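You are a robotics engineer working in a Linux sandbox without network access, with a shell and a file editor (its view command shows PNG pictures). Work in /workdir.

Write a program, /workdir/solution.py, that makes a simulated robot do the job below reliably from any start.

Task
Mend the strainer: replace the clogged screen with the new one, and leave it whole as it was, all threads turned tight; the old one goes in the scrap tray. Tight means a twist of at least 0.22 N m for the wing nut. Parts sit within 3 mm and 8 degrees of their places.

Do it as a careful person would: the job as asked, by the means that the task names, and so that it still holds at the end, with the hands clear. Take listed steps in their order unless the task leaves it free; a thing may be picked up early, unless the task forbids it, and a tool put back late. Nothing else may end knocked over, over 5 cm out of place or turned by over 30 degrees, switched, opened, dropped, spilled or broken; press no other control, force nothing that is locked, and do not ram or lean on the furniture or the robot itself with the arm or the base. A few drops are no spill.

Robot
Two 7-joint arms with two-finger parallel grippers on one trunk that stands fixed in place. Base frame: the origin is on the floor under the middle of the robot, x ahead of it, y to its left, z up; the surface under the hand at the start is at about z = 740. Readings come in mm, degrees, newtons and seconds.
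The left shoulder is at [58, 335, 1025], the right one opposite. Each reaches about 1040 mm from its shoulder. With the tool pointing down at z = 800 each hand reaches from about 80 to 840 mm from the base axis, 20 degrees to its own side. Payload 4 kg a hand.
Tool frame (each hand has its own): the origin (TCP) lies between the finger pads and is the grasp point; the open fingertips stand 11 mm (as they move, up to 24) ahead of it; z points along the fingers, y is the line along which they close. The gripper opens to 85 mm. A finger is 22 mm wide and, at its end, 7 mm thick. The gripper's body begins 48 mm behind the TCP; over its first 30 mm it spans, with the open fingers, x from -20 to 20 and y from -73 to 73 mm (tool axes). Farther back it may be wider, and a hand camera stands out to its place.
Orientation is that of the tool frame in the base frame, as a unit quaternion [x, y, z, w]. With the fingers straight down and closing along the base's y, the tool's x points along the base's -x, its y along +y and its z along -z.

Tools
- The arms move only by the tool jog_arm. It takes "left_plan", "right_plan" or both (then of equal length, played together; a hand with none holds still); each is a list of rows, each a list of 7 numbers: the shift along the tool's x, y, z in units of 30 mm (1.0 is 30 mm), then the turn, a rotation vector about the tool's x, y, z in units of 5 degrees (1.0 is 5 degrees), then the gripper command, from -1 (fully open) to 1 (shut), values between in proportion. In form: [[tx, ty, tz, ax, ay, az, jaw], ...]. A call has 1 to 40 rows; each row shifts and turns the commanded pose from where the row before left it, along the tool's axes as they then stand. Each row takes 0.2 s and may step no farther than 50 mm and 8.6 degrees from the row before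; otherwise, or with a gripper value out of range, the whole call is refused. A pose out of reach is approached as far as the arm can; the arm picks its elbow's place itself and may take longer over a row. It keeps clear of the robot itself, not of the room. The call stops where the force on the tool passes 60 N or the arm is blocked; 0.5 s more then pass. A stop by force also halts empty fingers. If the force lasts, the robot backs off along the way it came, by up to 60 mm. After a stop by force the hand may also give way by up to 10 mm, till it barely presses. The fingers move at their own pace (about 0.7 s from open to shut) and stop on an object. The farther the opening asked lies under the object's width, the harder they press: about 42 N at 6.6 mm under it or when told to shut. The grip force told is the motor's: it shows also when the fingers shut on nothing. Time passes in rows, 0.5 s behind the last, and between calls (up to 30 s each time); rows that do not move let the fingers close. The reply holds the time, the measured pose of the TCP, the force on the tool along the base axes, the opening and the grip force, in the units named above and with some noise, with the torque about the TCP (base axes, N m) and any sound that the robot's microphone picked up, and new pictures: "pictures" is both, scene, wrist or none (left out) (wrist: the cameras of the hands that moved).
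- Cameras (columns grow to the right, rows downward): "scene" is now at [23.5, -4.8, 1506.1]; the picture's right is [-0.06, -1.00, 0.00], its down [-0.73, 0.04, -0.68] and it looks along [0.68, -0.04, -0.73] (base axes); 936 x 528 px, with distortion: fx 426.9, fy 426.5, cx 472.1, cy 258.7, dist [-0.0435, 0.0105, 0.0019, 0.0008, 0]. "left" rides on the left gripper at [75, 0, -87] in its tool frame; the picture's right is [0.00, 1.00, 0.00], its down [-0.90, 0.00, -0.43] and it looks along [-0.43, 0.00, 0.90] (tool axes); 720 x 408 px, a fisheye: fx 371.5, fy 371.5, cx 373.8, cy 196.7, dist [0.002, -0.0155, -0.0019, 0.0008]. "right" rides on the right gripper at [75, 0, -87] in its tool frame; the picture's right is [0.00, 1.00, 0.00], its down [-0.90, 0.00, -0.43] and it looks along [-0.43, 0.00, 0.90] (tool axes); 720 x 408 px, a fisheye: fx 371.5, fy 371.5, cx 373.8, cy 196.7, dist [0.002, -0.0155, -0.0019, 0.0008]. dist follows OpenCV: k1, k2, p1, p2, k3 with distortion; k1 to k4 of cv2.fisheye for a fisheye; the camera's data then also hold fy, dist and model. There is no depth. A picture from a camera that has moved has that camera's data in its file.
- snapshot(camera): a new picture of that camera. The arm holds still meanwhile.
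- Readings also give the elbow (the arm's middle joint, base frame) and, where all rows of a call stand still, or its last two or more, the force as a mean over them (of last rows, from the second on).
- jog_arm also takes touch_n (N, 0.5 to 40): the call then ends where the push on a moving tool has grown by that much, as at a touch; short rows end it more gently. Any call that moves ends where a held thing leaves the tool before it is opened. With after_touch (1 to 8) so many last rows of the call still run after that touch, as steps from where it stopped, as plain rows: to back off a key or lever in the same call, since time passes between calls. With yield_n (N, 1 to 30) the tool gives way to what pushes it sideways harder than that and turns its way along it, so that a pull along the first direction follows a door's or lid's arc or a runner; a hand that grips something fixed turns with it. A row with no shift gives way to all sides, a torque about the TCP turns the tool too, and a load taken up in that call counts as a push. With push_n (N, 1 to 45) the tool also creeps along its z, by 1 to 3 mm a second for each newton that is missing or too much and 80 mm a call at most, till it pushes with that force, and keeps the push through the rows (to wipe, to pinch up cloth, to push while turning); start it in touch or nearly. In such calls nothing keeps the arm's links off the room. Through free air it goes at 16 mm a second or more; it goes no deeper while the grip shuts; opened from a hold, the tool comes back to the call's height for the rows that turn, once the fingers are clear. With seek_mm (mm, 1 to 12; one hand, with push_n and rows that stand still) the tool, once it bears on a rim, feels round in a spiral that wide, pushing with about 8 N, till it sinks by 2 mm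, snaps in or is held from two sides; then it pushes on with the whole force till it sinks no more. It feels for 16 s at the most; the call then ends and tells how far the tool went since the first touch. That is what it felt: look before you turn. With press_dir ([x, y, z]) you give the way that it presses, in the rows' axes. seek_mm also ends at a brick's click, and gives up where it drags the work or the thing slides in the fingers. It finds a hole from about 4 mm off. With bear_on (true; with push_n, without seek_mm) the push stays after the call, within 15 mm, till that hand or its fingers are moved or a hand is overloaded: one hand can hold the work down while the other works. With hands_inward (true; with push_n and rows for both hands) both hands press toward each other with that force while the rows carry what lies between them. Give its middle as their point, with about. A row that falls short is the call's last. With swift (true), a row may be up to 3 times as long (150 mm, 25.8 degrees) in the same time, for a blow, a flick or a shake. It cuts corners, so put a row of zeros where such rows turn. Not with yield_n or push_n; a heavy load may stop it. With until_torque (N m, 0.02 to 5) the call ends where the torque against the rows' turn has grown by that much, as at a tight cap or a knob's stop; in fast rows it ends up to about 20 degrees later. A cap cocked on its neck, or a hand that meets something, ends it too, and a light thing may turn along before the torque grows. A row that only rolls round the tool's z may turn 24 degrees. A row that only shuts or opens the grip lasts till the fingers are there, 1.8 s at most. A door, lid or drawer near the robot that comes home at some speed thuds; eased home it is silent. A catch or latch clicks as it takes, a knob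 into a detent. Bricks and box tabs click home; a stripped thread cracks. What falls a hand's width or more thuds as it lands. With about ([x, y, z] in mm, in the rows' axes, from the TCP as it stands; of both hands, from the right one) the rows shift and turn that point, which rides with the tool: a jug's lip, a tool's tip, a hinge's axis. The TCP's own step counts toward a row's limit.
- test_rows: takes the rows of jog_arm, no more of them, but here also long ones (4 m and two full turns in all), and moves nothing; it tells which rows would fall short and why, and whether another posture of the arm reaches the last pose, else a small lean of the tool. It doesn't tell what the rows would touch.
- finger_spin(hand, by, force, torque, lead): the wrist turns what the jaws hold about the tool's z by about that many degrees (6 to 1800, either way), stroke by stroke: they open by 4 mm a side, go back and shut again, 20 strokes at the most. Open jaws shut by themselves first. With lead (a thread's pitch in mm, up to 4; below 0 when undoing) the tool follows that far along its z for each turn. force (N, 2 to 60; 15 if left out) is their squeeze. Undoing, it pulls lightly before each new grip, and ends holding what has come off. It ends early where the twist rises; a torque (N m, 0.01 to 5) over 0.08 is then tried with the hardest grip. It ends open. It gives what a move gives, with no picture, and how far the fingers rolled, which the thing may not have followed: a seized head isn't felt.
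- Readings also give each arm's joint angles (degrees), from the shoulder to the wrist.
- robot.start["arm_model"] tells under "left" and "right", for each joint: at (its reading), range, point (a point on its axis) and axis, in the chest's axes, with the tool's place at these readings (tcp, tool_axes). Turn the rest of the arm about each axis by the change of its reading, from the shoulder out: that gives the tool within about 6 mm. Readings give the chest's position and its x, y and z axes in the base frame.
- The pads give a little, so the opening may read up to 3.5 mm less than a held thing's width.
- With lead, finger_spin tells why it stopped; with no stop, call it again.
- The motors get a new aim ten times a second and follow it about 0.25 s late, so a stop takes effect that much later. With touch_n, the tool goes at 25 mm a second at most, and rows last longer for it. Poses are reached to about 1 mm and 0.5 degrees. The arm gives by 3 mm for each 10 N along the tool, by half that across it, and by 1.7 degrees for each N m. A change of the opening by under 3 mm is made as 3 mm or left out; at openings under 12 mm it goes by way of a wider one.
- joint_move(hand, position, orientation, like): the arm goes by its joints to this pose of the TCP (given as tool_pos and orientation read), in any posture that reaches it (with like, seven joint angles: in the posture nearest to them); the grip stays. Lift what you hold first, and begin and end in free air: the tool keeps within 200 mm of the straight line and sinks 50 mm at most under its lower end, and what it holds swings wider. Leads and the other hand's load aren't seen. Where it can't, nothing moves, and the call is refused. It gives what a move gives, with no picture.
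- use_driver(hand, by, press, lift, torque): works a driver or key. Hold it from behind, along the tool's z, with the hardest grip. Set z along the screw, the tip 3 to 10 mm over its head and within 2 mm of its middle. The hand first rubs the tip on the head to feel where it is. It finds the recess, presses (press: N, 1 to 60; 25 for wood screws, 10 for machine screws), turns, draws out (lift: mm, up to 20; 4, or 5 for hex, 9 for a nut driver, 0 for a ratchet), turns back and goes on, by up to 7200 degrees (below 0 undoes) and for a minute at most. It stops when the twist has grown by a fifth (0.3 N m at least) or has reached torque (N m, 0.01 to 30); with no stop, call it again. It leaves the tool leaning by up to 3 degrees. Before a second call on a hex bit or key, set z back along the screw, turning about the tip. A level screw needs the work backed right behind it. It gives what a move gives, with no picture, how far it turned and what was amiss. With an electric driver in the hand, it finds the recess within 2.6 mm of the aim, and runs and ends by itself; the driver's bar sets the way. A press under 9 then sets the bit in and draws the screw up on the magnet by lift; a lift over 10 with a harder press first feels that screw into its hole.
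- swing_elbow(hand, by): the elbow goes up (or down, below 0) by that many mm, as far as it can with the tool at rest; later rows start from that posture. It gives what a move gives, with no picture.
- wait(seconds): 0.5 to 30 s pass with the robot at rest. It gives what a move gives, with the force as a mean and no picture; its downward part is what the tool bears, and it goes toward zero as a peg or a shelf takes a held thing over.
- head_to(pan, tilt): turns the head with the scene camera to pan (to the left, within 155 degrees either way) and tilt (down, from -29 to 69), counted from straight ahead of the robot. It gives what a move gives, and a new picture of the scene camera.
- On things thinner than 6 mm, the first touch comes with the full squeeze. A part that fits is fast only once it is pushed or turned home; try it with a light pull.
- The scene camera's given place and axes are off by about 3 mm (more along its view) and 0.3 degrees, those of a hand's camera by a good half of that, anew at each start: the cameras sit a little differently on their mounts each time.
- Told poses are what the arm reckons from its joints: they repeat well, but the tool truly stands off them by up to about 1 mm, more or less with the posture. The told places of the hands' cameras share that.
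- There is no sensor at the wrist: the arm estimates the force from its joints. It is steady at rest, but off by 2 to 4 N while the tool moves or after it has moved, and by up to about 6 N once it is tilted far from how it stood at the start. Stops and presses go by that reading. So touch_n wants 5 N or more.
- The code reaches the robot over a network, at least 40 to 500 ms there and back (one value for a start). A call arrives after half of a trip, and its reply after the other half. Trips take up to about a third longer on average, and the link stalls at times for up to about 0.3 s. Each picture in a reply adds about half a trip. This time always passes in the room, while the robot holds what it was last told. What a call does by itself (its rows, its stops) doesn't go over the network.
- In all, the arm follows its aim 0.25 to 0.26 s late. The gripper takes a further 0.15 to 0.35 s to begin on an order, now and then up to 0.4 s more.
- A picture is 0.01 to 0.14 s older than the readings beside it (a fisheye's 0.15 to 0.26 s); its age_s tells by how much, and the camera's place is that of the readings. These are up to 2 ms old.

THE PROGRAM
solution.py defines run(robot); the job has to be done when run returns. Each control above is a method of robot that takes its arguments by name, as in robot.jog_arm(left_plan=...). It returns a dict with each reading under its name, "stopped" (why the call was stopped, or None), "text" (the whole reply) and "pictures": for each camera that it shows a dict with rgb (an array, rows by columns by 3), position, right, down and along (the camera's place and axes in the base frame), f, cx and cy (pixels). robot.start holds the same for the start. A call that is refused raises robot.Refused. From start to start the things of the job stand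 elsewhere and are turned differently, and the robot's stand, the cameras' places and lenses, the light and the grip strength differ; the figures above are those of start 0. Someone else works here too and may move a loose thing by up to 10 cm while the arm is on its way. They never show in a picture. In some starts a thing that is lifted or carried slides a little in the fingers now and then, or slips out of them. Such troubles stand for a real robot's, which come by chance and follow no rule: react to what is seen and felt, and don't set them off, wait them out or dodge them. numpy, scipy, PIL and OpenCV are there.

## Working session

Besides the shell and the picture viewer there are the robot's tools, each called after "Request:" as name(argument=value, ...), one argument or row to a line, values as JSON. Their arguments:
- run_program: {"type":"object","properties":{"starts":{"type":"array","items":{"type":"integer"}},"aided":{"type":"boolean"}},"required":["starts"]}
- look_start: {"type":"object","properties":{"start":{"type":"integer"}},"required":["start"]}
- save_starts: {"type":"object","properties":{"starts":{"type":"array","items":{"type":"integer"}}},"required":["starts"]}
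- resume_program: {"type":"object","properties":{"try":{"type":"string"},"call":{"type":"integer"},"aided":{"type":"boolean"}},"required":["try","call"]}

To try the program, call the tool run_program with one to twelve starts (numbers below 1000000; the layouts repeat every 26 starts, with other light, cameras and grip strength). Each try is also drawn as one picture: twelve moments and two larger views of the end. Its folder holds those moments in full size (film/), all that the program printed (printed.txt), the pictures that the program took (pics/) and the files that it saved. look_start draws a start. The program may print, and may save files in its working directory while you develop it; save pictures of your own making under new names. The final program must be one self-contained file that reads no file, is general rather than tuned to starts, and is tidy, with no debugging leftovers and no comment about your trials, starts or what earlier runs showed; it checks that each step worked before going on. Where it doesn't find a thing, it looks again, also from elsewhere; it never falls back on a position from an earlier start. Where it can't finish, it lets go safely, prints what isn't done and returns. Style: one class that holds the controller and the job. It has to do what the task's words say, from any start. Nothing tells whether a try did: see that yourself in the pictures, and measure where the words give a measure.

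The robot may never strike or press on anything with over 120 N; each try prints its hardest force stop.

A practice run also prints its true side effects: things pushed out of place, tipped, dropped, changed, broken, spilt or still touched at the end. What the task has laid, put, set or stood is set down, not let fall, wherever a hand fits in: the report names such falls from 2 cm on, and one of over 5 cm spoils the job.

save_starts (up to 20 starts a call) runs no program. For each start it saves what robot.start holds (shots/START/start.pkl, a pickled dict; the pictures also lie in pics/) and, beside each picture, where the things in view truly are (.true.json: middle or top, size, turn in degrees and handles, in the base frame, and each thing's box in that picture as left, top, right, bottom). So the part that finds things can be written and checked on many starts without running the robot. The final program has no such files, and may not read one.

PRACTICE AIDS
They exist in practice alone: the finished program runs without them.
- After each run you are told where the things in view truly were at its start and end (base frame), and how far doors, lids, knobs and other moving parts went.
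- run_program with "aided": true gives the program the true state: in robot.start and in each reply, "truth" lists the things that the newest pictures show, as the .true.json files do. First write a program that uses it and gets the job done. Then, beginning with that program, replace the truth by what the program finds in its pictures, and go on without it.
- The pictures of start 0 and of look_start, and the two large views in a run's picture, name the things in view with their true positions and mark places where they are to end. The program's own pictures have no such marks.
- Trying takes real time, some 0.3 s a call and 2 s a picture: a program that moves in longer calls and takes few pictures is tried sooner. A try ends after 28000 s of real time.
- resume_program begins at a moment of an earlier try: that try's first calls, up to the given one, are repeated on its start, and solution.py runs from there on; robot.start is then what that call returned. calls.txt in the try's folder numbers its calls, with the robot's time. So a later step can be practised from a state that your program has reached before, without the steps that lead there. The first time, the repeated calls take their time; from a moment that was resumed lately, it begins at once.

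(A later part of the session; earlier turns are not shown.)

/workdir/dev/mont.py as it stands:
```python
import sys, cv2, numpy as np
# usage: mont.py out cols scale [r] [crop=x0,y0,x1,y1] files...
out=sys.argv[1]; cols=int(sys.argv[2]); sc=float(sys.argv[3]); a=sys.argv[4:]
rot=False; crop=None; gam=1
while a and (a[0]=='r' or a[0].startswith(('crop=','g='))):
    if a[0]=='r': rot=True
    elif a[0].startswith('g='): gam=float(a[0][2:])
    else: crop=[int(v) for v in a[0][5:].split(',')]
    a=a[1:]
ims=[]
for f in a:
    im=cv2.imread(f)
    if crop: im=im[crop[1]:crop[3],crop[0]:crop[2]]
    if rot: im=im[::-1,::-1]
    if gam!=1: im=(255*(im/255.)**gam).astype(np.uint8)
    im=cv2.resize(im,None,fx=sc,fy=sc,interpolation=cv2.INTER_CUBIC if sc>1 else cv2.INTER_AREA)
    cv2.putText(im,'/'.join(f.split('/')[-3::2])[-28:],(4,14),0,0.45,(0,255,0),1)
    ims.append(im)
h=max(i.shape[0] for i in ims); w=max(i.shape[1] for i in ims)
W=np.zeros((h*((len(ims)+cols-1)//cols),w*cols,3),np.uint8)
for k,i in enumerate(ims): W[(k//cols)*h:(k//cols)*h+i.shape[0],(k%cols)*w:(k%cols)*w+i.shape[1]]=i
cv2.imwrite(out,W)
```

View /workdir/v/a.png

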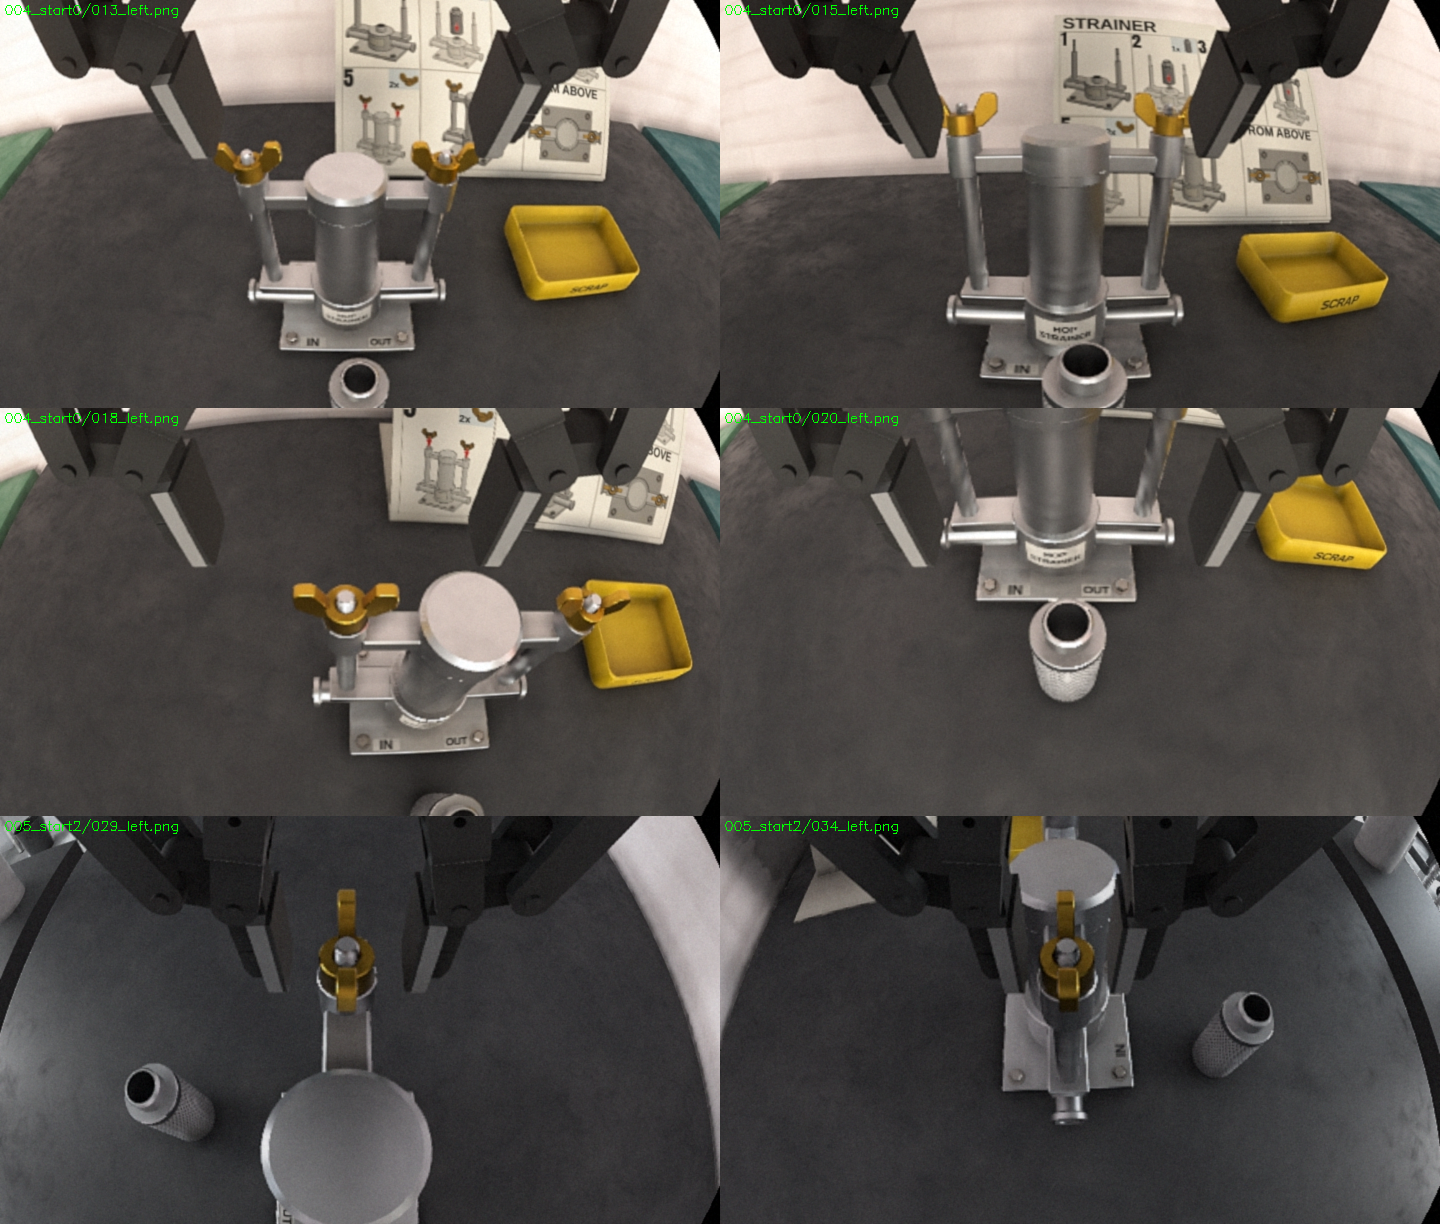

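View /workdir/v/b.png

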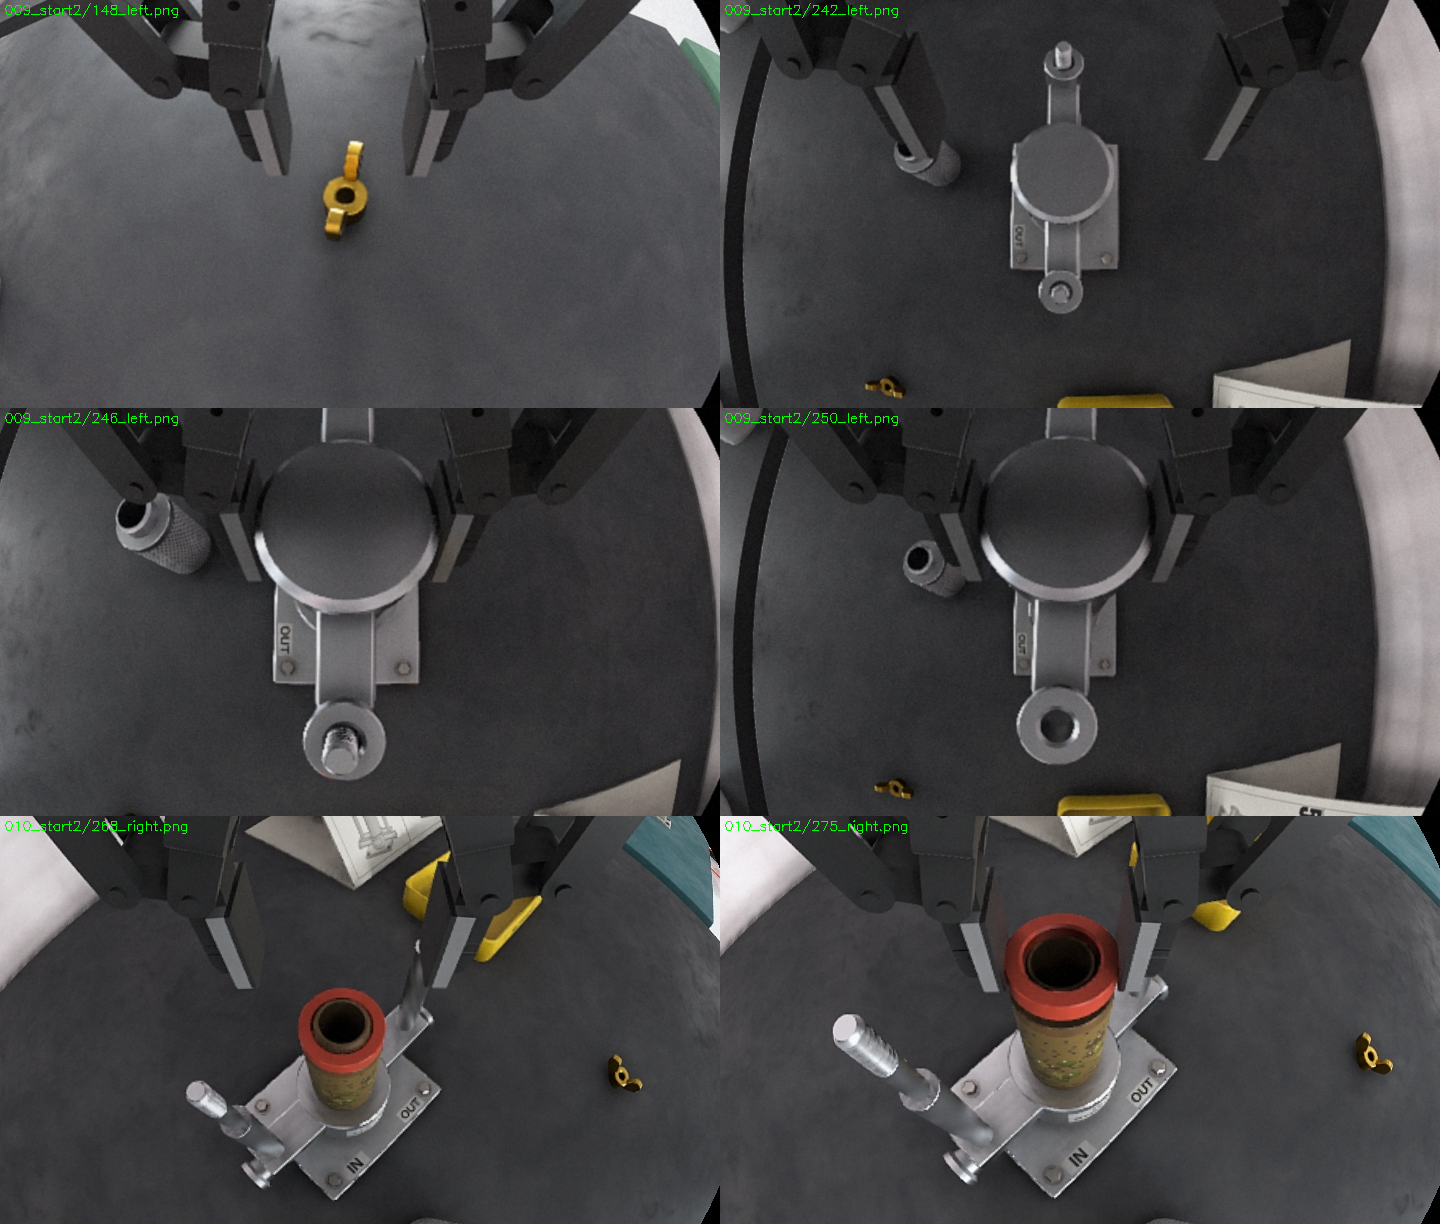

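```bash
cd /workdir; ls runs/014_start1/pics/*.png | xargs -n1 basename | tr '\n' ' '; cat runs/014_start1/calls.txt | cut -c1-200; cat runs/014_start1/printed.txt | head -30 | cut -c1-220; cat dev/e8.py
```

```text
000_left.png 000_right.png 000_scene.png 003_right.png 006_right.png 008_right.png 012_left.png 014_left.png 016_left.png 020_left.png 1 3.1 s jog_arm
2 3.9 s jog_arm
3 3.9 s snapshot
4 5.3 s jog_arm
5 5.3 s snapshot
6 6.7 s jog_arm
7 6.8 s snapshot
8 9.8 s jog_arm
9 10.6 s jog_arm
10 10.6 s snapshot
11 12.0 s jog_arm
12 12.1 s snapshot
13 13.3 s jog_arm
14 13.3 s snapshot
15 14.1 s jog_arm
16 15.6 s jog_arm
17 15.6 s snapshot
{'name': 'new screen', 'centre': [502.0, 216.0, 783.0], 'size': [39.0, 39.0, 87.0], 'yaw': 39.0, 'tilt': 0, 'foot_top_z': [740.0, 827.0]}
Traceback (most recent call last):
  File "solution.py", line 98, in run
    t=where('over',h)
  File "solution.py", line 85, in where
    t=t[0]; print(tag,r['time'],t['centre'],'tilt',t['tilt'],'yaw',t['yaw'],'rel',(np.array(t['centre'])-b.pose(h)[0]).round(0),'w',b.last[h+'_grip_width'],b.last[h+'_gripper_force'])
                      ~^^^^^^^^
KeyError: 'time'
def run(robot):
    b=B(robot); h='left'
    b.go(h,[630,102,980],180,w=54); b.go(h,yaw=270)
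    b.fine(h,[630,102,928]); b.grip(h,0)
    def nut():
        r=b.r.snapshot(camera=h)
        t=[t for t in r['truth'] if t['name']=='wing nut' and t['centre'][1]>50][0]
        return t['yaw'],t['centre'][2]
    def step(d,look=False):
        b.cmd[h][3]+=d
        r=b.r.jog_arm(left_plan=[[0,0,0,0,0,-d/5,1]]+[[0,0,0,0,0,0,1]]*3); b.take(r)
        y,l=angles(b.pose(h)[1],b.cmd[h][3])
        print(f"cmd {b.cmd[h][3]:.1f} yaw {y:.1f} T {r[h+'_wrist_torque'][2]} w {r[h+'_grip_width']}", nut() if look else '', r['stopped'] or '', [l for l in r['text'].split('\n') if 'sound' in l or 'hear' in l or 'crack' in l])
    for i in range(10): step(2 if i<4 else 8,i%2)
    for i in range(4): step(-10,i%2)
    for i in range(40): step(-3,i%3==2)
```

```bash
cd /workdir; cat runs/014_start1/solution.py | sed -n '70,100p'; python3 dev/mont.py v/a.png 3 0.66 r runs/014_start{1,7,13,16,19,28}/pics/{003_right,014_left,016_left}.png
```

```text
def truth(r,name=''):
    for t in r.get('truth',[]):
        if name in t['name']: print('      T',t['name'],t.get('centre'),t.get('size'),'yaw',t.get('yaw'),'tilt',t.get('tilt'),t.get('foot_top_z'))
def run(robot):
    b=B(robot); h='left'; quiet=b.take
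    def tk(r,h=None,tag=''):
        quiet(r)
        ex=[l for l in r['text'].split('\n') if not l.startswith(('left_','right_','time','chest','head pan')) and 'joints allow' not in l and 'changed by as much' not in l]
        if ex and h: print('    ',r['time'],ex, r[h+'_tool_pos'])
        return r
    b.take=tk
    def where(tag,c='scene'):
        r=b.r.snapshot(camera=c); b.take(r)
        t=[t for t in r['truth'] if t['name']=='new screen']
        if not t: print(tag,'unseen'); return None
        t=t[0]; print(tag,r['time'],t['centre'],'tilt',t['tilt'],'yaw',t['yaw'],'rel',(np.array(t['centre'])-b.pose(h)[0]).round(0),'w',b.last[h+'_grip_width'],b.last[h+'_gripper_force'])
        return t
    t=[t for t in robot.start['truth'] if t['name']=='new screen'][0]; print(t)
    b.go('right',[330,-420,1080])
    for w in (85,50,20):
        b.grip('right',w); b.snap('right')
    b.go(h,[400,330,1000],90)
    for w in (85,50,20):
        b.grip(h,w); b.snap(h)
    spots=[(430,300),(430,-50)]
    for i in range(6):
        c=np.array(t['centre'])
        b.go(h,[*b.cmd[h][:2],960]); b.go(h,[c[0],c[1],960],w=65)
        t=where('over',h)
        if t is None or t['tilt']>10: break
        c=np.array(t['centre'])[ WARN:0@0.068] global loadsave.cpp:275 findDecoder imread_('runs/014_start13/pics/003_right.png'): can't open/read file: check file path/integrity
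Traceback (most recent call last):
  File "/workdir/dev/mont.py", line 14, in <module>
    if rot: im=im[::-1,::-1]
               ~~^^^^^^^^^^^
TypeError: 'NoneType' object is not subscriptable
```

View /workdir/v/a.png

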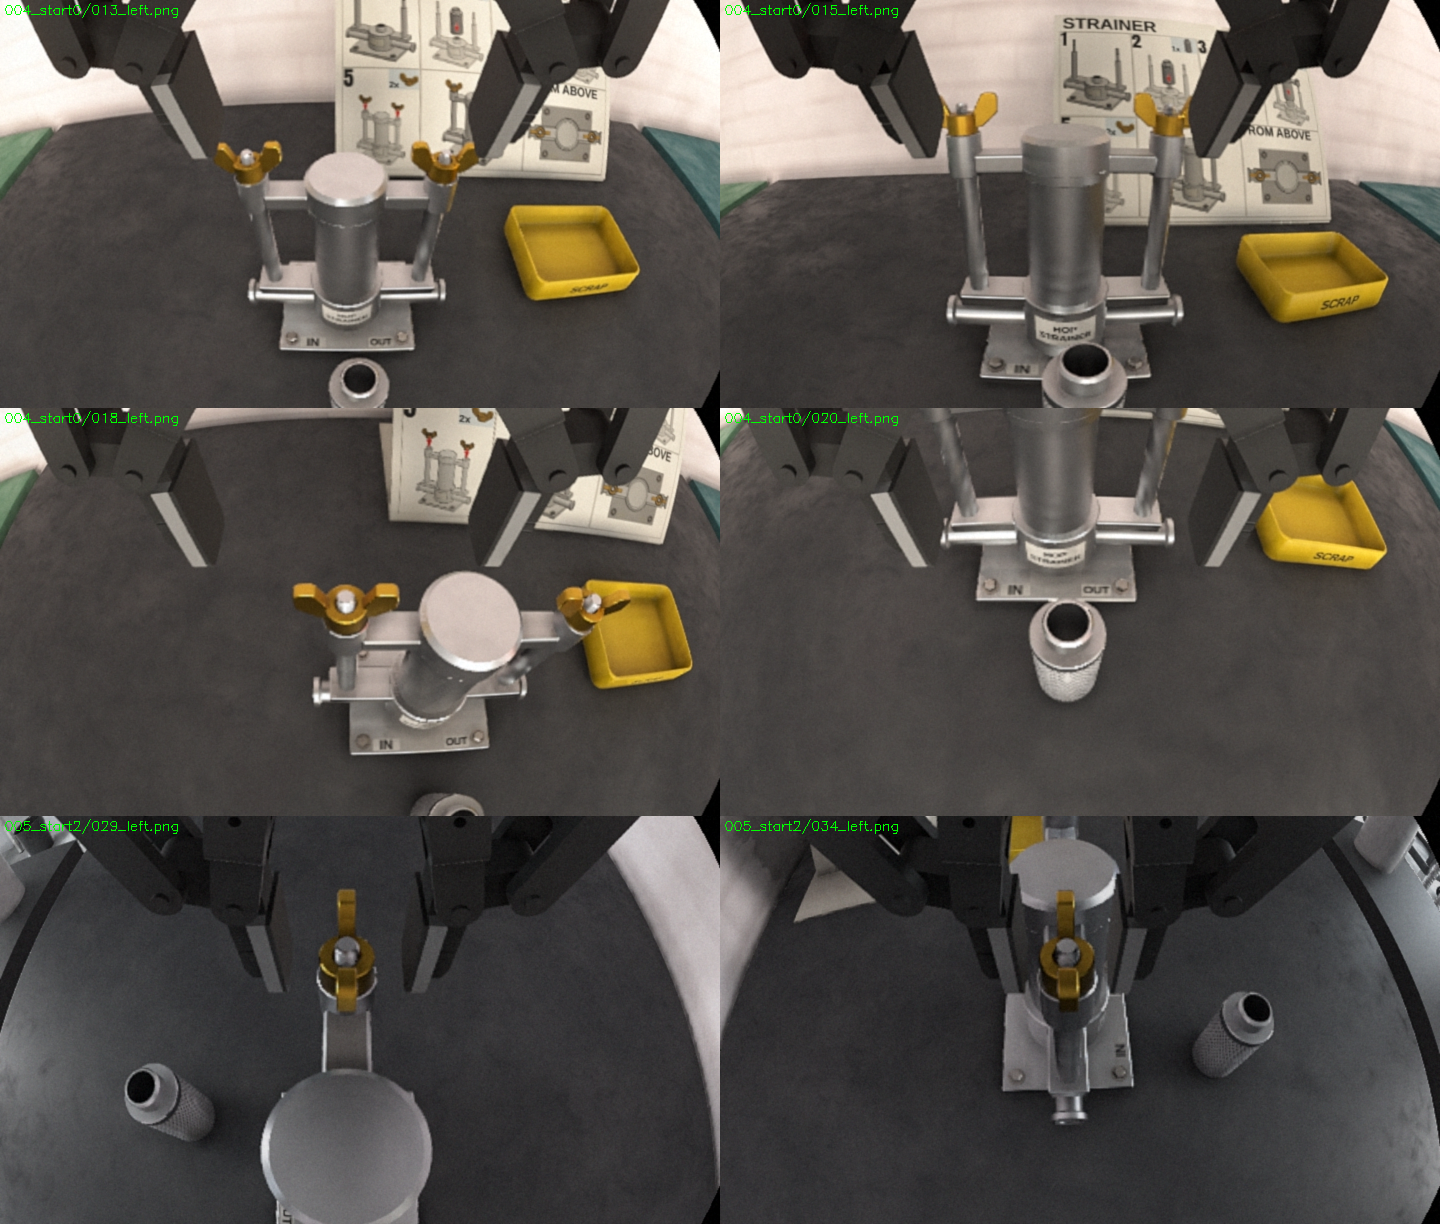

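```bash
cd /workdir; F=""; for s in 1 7 13 16 19 28; do R=($(ls runs/014_start$s/pics/*right.png)); L=($(ls runs/014_start$s/pics/*left.png)); F="$F ${R[1]} ${L[2]} ${L[3]}"; done; python3 dev/mont.py v/a.png 3 0.9 r crop=120,200,620,408 $F
```

```text
(no output)
```

View /workdir/v/a.png

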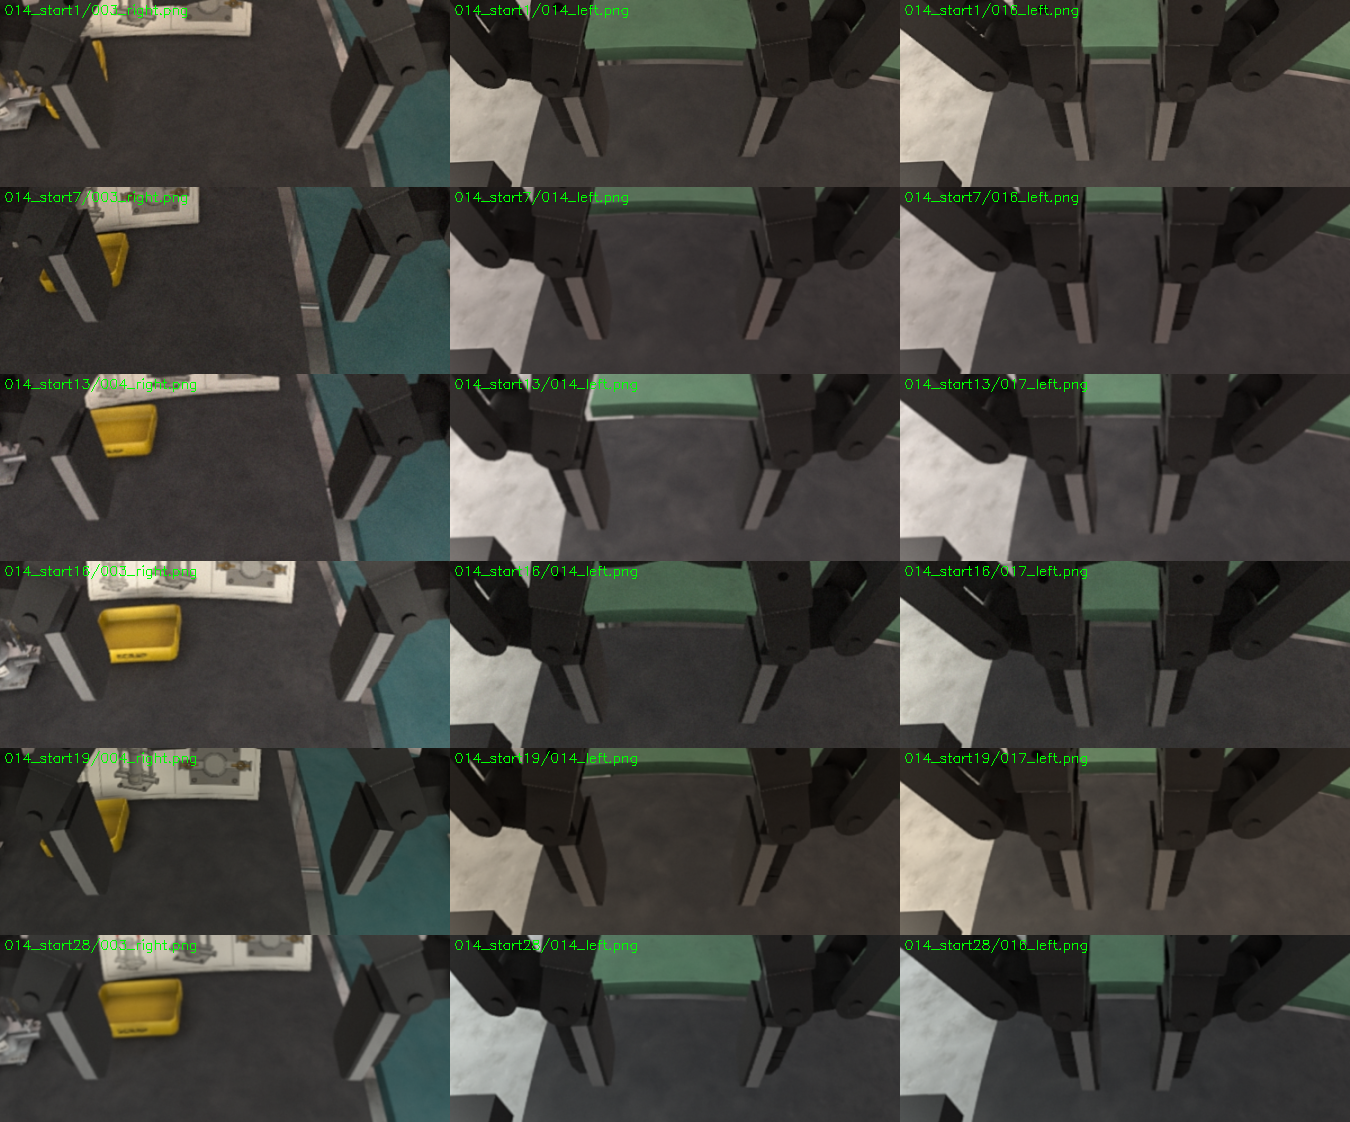

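```bash
cd /workdir; cat > dev/vis.py <<'E'
import itertools

import cv2
import numpy as np
from scipy.spatial.transform import Rotation

UP = np.array([0.0, 0.0, 1.0])


def project(pic, points):
    """Pixels at which a picture shows points of the base frame."""
    local = (points - np.asarray(pic["position"])) @ np.array([pic["right"], pic["down"], pic["along"]]).T
    x, y, z = local[..., 0], local[..., 1], np.maximum(local[..., 2], 1e-3)
    k = pic["dist"]
    if pic["model"] == "fisheye":
        radius = np.hypot(x, y) + 1e-9
        angle = np.arctan2(radius, z)
        a2 = angle * angle
        scale = angle * (1 + a2 * (k[0] + a2 * (k[1] + a2 * (k[2] + a2 * k[3])))) / radius
        u, v = x * scale, y * scale
    else:
        x, y = x / z, y / z
        r2 = np.minimum(x * x + y * y, 3.0)
        scale = 1 + r2 * (k[0] + r2 * (k[1] + r2 * k[4]))
        u = x * scale + 2 * k[2] * x * y + k[3] * (r2 + 2 * x * x)
        v = y * scale + 2 * k[3] * x * y + k[2] * (r2 + 2 * y * y)
    return np.stack([pic["f"] * u + pic["cx"], pic["fy"] * v + pic["cy"]], -1)


def sample(image, pixels):
    """Values of an image between its pixels; zero outside it."""
    flat = pixels.reshape(-1, 2).astype(np.float32)
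    count = len(flat)
    flat = np.resize(flat, (count // 1024 + 1, 1024, 2))
    values = cv2.remap(image, flat, None, cv2.INTER_LINEAR, borderValue=0)
    return values.reshape(-1, *image.shape[2:])[:count].reshape(*pixels.shape[:-1], *image.shape[2:])


def tint(pic, name):
    """How bright, yellow or red each pixel is, with the camera's colour cast taken out."""
    rgb = pic["rgb"].astype(np.float32)
    smooth = cv2.resize(rgb, None, fx=0.125, fy=0.125, interpolation=cv2.INTER_AREA).reshape(-1, 3) + 1
    cast = np.median(smooth / smooth.mean(1, keepdims=True), 0)
    weights = {"bright": (1 / 3, 1 / 3, 1 / 3), "yellow": (0.5, 0.5, -1), "red": (1, -2, 1)}[name]
    return rgb @ (np.array(weights) / cast).astype(np.float32)


def slopes(image, blur):
    """The gradient of an image, per pixel, after smoothing."""
    smooth = cv2.GaussianBlur(image, (0, 0), blur)
    return np.dstack([cv2.Sobel(smooth, cv2.CV_32F, 1, 0, scale=0.125), cv2.Sobel(smooth, cv2.CV_32F, 0, 1, scale=0.125)])
E
cat > dev/dv.py <<'E'
import sys,json,glob,os,pickle,time
sys.path.insert(0,'/workdir/dev')
import numpy as np, cv2
np.set_printoptions(precision=2,suppress=True,linewidth=200)
def load(f):
    p=json.load(open(f[:-4]+'.json')); p['rgb']=cv2.imread(f)[...,::-1].copy(); p['file']=f
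    p.setdefault('model','pinhole'); return p
CAMAX=np.array([[0,1,0],[-0.903,0,-0.4297],[-0.4297,0,0.903]])
def toolpose(p):
    A=np.array([p['right'],p['down'],p['along']]); R=A.T@CAMAX
    return np.array(p['position'])-R@np.array([75,0,-87.]),R
def intool(p):
    q=dict(p); q['position']=np.array([75,0,-87.]); q['right'],q['down'],q['along']=CAMAX; return q
def draw(p,pix,pad=25,sc=4,cols=None,g=0.7,size=None):
    pix=pix.reshape(-1,2); lo=np.floor(pix.min(0)-pad).astype(int); hi=np.ceil(pix.max(0)+pad).astype(int)
    if size: sc=size/max(hi-lo)
    M=np.array([[sc,0,-lo[0]*sc],[0,sc,-lo[1]*sc]],float)
    im=cv2.warpAffine((255*(p['rgb'][...,::-1]/255.)**g).astype(np.uint8),M,tuple(int(v) for v in (hi-lo)*sc),flags=cv2.INTER_CUBIC)
    for i,q in enumerate(pix): cv2.circle(im,tuple(int(round(v*16)) for v in (q-lo)*sc),12,(0,255,0) if cols is None else cols[i],-1,cv2.LINE_AA,4)
    return im
def mont(ims,cols,out,labels=None):
    h=max(i.shape[0] for i in ims); w=max(i.shape[1] for i in ims)
    W=np.zeros((h*((len(ims)+cols-1)//cols),w*cols,3),np.uint8)
    for k,i in enumerate(ims):
        i=i.copy()
        if labels: cv2.putText(i,str(labels[k]),(3,12),0,0.4,(0,255,255),1)
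        W[(k//cols)*h:(k//cols)*h+i.shape[0],(k%cols)*w:(k%cols)*w+i.shape[1]]=i
    cv2.imwrite(out,W)
E
cat shots/0/pics/000_scene.json; python3 - <<'E'
import pickle
st=pickle.load(open('/workdir/shots/0/start.pkl','rb'))
for k,p in st['pictures'].items(): print(k,{a:b for a,b in p.items() if a!='rgb'})
import numpy as np
from scipy.spatial.transform import Rotation as R
for s in range(0,26,5):
  st=pickle.load(open(f'/workdir/shots/{s}/start.pkl','rb'))
  for h in('left','right'):
    p=st['pictures'][h]; M=R.from_quat(st[h+'_orientation']).as_matrix()
    print((M.T@(np.array(p['position'])-st[h+'_tool_pos'])).round(1),(np.array([p['right'],p['down'],p['along']])@M).round(4).tolist())
E
```

```text
{"position": [23.5, -4.8, 1506.1], "right": [-0.0611, -0.9981, 0.0], "down": [-0.7294, 0.0447, -0.6826], "along": [0.6813, -0.0417, -0.7308], "f": 426.9, "cx": 472.1, "cy": 258.7, "fy": 426.5, "dist": [-0.0435, 0.0105, 0.0019, 0.0008, 0], "model": "radial", "age_s": 0.08}scene {'position': array([  23.5,   -4.8, 1506.1]), 'right': array([-0.0611, -0.9981,  0.    ]), 'down': array([-0.7294,  0.0447, -0.6826]), 'along': array([ 0.6813, -0.0417, -0.7308]), 'f': 426.9, 'cx': 472.1, 'cy': 258.7, 'fy': 426.5, 'dist': array([-0.0435,  0.0105,  0.0019,  0.0008,  0.    ]), 'model': 'radial', 'age_s': 0.08}
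right {'position': array([ 345. , -187.6, 1219.9]), 'right': array([-0.0019,  1.    ,  0.0024]), 'down': array([9.032e-01, 7.000e-04, 4.293e-01]), 'along': array([ 0.4293,  0.003 , -0.9032]), 'f': 371.5, 'cx': 373.8, 'cy': 196.7, 'fy': 371.5, 'dist': array([ 0.002 , -0.0155, -0.0019,  0.0008]), 'model': 'fisheye', 'age_s': 0.204}
left {'position': array([ 333.7,  212.2, 1247.5]), 'right': array([-1.7e-03,  1.0e+00, -1.0e-04]), 'down': array([0.9029, 0.0015, 0.43  ]), 'along': array([ 4.300e-01,  7.000e-04, -9.029e-01]), 'f': 371.5, 'cx': 373.8, 'cy': 196.7, 'fy': 371.5, 'dist': array([ 0.002 , -0.0155, -0.0019,  0.0008]), 'model': 'fisheye', 'age_s': 0.225}
[ 74.1  -0.3 -87.3] [[0.0017, 1.0, -0.0019], [-0.9029, 0.0006, -0.43], [-0.43, 0.0025, 0.9029]]
[ 73.4   1.6 -86.3] [[0.0019, 1.0, -0.0004], [-0.9032, 0.0016, -0.4293], [-0.4293, 0.0012, 0.9032]]
[ 74.6  -1.2 -87.4] [[0.0003, 1.0, 0.0003], [-0.9036, 0.0005, -0.4285], [-0.4285, -0.0002, 0.9036]]
[ 73.2  -0.4 -86.5] [[0.0, 1.0, 0.0005], [-0.9029, 0.0002, -0.4297], [-0.4297, -0.0004, 0.9029]]
[ 74.5  -0.7 -87.6] [[-0.0004, 1.0, -0.0007], [-0.9027, -0.0007, -0.4304], [-0.4304, 0.0005, 0.9027]]
[ 73.7  -0.4 -87. ] [[-0.0004, 1.0, -0.0011], [-0.9033, -0.0008, -0.4291], [-0.4291, 0.0008, 0.9033]]
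[ 75.4  -0.7 -87.5] [[-0.0001, 1.0, 0.0014], [-0.9031, 0.0005, -0.4295], [-0.4295, -0.0013, 0.9031]]
[ 74.5  -1.1 -86.9] [[0.0007, 1.0, 0.0015], [-0.9032, 0.0013, -0.4294], [-0.4294, -0.001, 0.9032]]
[ 74.7   0.8 -87.6] [[0.0009, 1.0, -0.0002], [-0.903, 0.0007, -0.4297], [-0.4297, 0.0007, 0.903]]
[ 76.3   0.8 -86.5] [[0.0001, 1.0, 0.0002], [-0.9021, 0.0001, -0.4315], [-0.4315, -0.0, 0.9021]]
[ 75.6  -0.6 -87.7] [[0.0028, 1.0, 0.0015], [-0.9031, 0.0032, -0.4295], [-0.4295, -0.0001, 0.9031]]
[ 74.9  -1.5 -86.3] [[0.0018, 1.0, 0.0007], [-0.9024, 0.002, -0.4307], [-0.4307, 0.0002, 0.9024]]
```

```bash
cd /workdir; cat >> dev/vis.py <<'E'


def turn(degrees):
    """The rotation matrix (or matrices) of a rotation vector in degrees."""
    return Rotation.from_rotvec(np.asarray(degrees, float), degrees=True).as_matrix()


def circle(radius, height, centre=(0.0, 0.0), count=48):
    """Corners of a level circle, anticlockwise from above."""
    angle = np.arange(count) * 2 * np.pi / count
    return np.column_stack([centre[0] + radius * np.cos(angle), centre[1] + radius * np.sin(angle), np.full(count, float(height))])


def dashes(corners, spacing=2.0):
    """Short strokes, evenly spread along a closed polygon: an array of pairs of points."""
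    loop = np.vstack([corners, corners[:1]])
    run = np.concatenate([[0], np.cumsum(np.linalg.norm(np.diff(loop, axis=0), axis=1))])
    marks = np.linspace(0, run[-1], max(12, int(run[-1] / spacing)), endpoint=False)[:, None] + [0.1, 0.9]
    return np.stack([np.interp(marks, run, loop[:, axis]) for axis in range(3)], -1)


def silhouette(pic, solids, place, axes, spacing=2.0):
    """Strokes along the outline of convex solids as the picture shows them, in the solids' own frame."""
    pixels = [project(pic, place + solid @ axes.T).astype(np.float32) for solid in solids]
    hulls = [cv2.convexHull(p, clockwise=True, returnPoints=False)[:, 0] for p in pixels]
    strokes = []
    for index, solid in enumerate(solids):
        own = dashes(solid[hulls[index]], spacing)
        others = [p[hull] for other, (p, hull) in enumerate(zip(pixels, hulls)) if other != index]
        middles = project(pic, place + own.mean(1) @ axes.T)
        strokes.append(own[[all(cv2.pointPolygonTest(o, tuple(m), True) < -0.5 for o in others) for m in middles]])
    return np.concatenate(strokes)


def edge_match(pic, gradient, strokes, side, level):
    """How well strokes lie on edges, up to 1. side: 1 for more inside, -1 for less, 0 for either."""
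    pixels = project(pic, strokes)
    along = pixels[..., 1, :] - pixels[..., 0, :]
    slope = sample(gradient, pixels.mean(-2))
    length = np.linalg.norm(along, axis=-1) + 1e-9
    inward = (slope[..., 0] * along[..., 1] - slope[..., 1] * along[..., 0]) / length
    across = np.abs(slope[..., 0] * along[..., 0] + slope[..., 1] * along[..., 1]) / length
    return ((side * inward if side else np.abs(inward) - across) / (np.hypot(inward, across) + level)).mean(-1)


def climb(score, reach, step, rounds=6):
    """The shift with the best score: a grid over the whole reach, then ever finer ones."""
    reach, step = np.asarray(reach, float), np.asarray(step, float)
    best = np.zeros(len(reach))
    counts = np.ceil(reach / step)
    for _ in range(rounds):
        grid = best + step * np.array(list(itertools.product(*[np.arange(-n, n + 1) for n in counts])))
        values = np.concatenate([score(part) for part in np.array_split(grid, len(grid) // 2000 + 1)])
        best, step, counts = grid[np.argmax(values)], step * 0.55, np.minimum(counts, 1 if np.count_nonzero(reach) > 3 else 2)
    return best, float(values.max())
E
cat > dev/t_cal.py <<'E'
from dv import *; from vis import *
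from scipy.optimize import minimize
def tip(w): return np.interp(w,[0,19,39,54,70,85],[24.0,24.4,22.7,20.1,16.3,11.1])
def pads(w,x=11,th=7,ln=37.5,dz=0,dy=0):
    out=[]
    for s in(1,-1):
        a,b=sorted([s*(w/2+dy),s*(w/2+dy+th)]); t=tip(w)+dz
        out.append(np.array([[x,a,t-ln],[x,b,t-ln],[x,b,t],[x,a,t]]))
    return out
def strokes(poly):
    S=[]
    for i in range(4):
        a,b=poly[i],poly[(i+1)%4]; d=(b-a)/np.linalg.norm(b-a)
        m=a+(b-a)*np.linspace(.2,.8,8)[:,None]
        S.append(np.stack([m-.3*d,m+.3*d],1))
    return np.concatenate(S)
data=[]
for d in sorted(glob.glob('runs/014_start*')):
    for h in('right','left'):
        fs=sorted(glob.glob(d+f'/pics/*{h}.png'))[1:4]
        ps=[intool(load(f)) for f in fs]
        data.append((d[9:]+h,ps,[slopes(tint(p,'bright'),1.0) for p in ps]))
ims=[];lab=[]
for name,ps,G in data:
    res=[]
    for p,g,w in zip(ps,G,(85,50,20)):
        S=np.concatenate([strokes(q) for q in pads(w)])
        b,v=climb(lambda d:edge_match(p,g,S-d[:,None,None],1,4),[3,3,3],[.6,.6,.6])
        res.append((b,v))
        if len(ims)<12: ims.append(draw(p,project(p,S.mean(1)-b),size=500)); lab.append(name)
    print(name,*[f'{b} {v:.2f}' for b,v in res])
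mont(ims,3,'v/a.png',lab)
E
cd /workdir; time python3 dev/t_cal.py
```

```text
start1right [-1.38  0.46  0.86] 0.48 [-2.7  -0.05  3.11] 0.45 [ 0.96  1.   -4.39] 0.46
start1left [-0.68  0.62  2.91] 0.36 [-0.8  -1.33  3.22] 0.33 [-1.97 -1.35  1.24] 0.35
start13right [-0.31 -0.1   1.51] 0.51 [-0.71 -0.13  1.76] 0.48 [ 2.15  0.27 -4.39] 0.48
start13left [-0.96  0.46  0.84] 0.36 [-0.38  1.15 -0.28] 0.32 [-2.04  1.31  2.17] 0.30
start15right [-0.28 -0.1   2.24] 0.52 [-0.8  -0.17  2.81] 0.45 [ 2.7   0.46 -4.11] 0.44
start15left [-1.79  0.53  2.04] 0.40 [-3.08  1.72  3.77] 0.34 [-4.08  1.76  1.39] 0.37
start16right [ 0.22 -0.38  1.69] 0.55 [ 1.36 -0.15  0.47] 0.51 [ 2.78 -0.11 -1.24] 0.55
start16left [-3.31 -0.2  -0.55] 0.33 [-2.48 -1.3   2.62] 0.33 [-2.96 -1.28 -0.38] 0.34
start17right [-1.3   1.07  4.39] 0.53 [0.06 1.48 0.21] 0.46 [ 1.93  1.31 -2.  ] 0.46
start17left [0.34 1.12 3.25] 0.44 [0.92 0.16 2.61] 0.34 [ 1.16  0.03 -0.75] 0.33
start19right [-0.91  0.25 -1.41] 0.47 [-0.03  0.55 -2.52] 0.39 [ 1.45  0.57 -4.2 ] 0.43
start19left [-1.17 -1.73  0.57] 0.33 [-2.08 -1.95  1.04] 0.30 [-3.39 -1.91  2.97] 0.31
start2right [-2.35 -1.43  3.59] 0.51 [-1.95 -1.2   2.78] 0.45 [ 0.25 -1.18  1.01] 0.46
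start2left [-1.14  1.44  3.84] 0.34 [-1.22 -0.55  0.41] 0.28 [-3.64  1.54  3.37] 0.32
start21right [-0.29 -1.23 -1.42] 0.51 [-0.48 -1.05  2.11] 0.46 [ 2.65 -1.01 -4.39] 0.46
start21left [-1.93 -0.17  0.83] 0.32 [-2.25  0.4   0.82] 0.31 [-2.95 -1.66  2.07] 0.34
start25right [2.82 0.68 0.98] 0.55 [1.24 0.   3.02] 0.47 [2.37 0.75 1.94] 0.39
start25left [-2.38 -1.18  3.64] 0.31 [-1.19 -2.37  2.37] 0.32 [ 4.39 -3.24 -3.19] 0.32
start28right [-1.36  0.85  1.66] 0.49 [-0.86  1.16  0.49] 0.45 [ 0.92  1.   -1.52] 0.47
start28left [ 2.43  2.4  -1.38] 0.35 [-0.69  1.62  1.77] 0.31 [0.39 0.6  0.98] 0.30
start4right [ 0.58 -0.97 -0.98] 0.53 [-0.83 -1.3   1.13] 0.47 [-1.87  0.6   3.07] 0.42
start4left [-2.92 -1.75  0.91] 0.36 [-2.41 -0.75  4.05] 0.35 [-3.3  -0.78  1.71] 0.30
start7right [ 2.9  -0.54  0.58] 0.48 [ 1.   -1.38  2.08] 0.45 [0.82 0.55 2.78] 0.37
start7left [1.01 1.56 0.48] 0.34 [0.03 1.9  1.27] 0.33 [-1.05  1.83  2.79] 0.32
real	0m4.145s
user	0m3.703s
sys	0m0.578s
```

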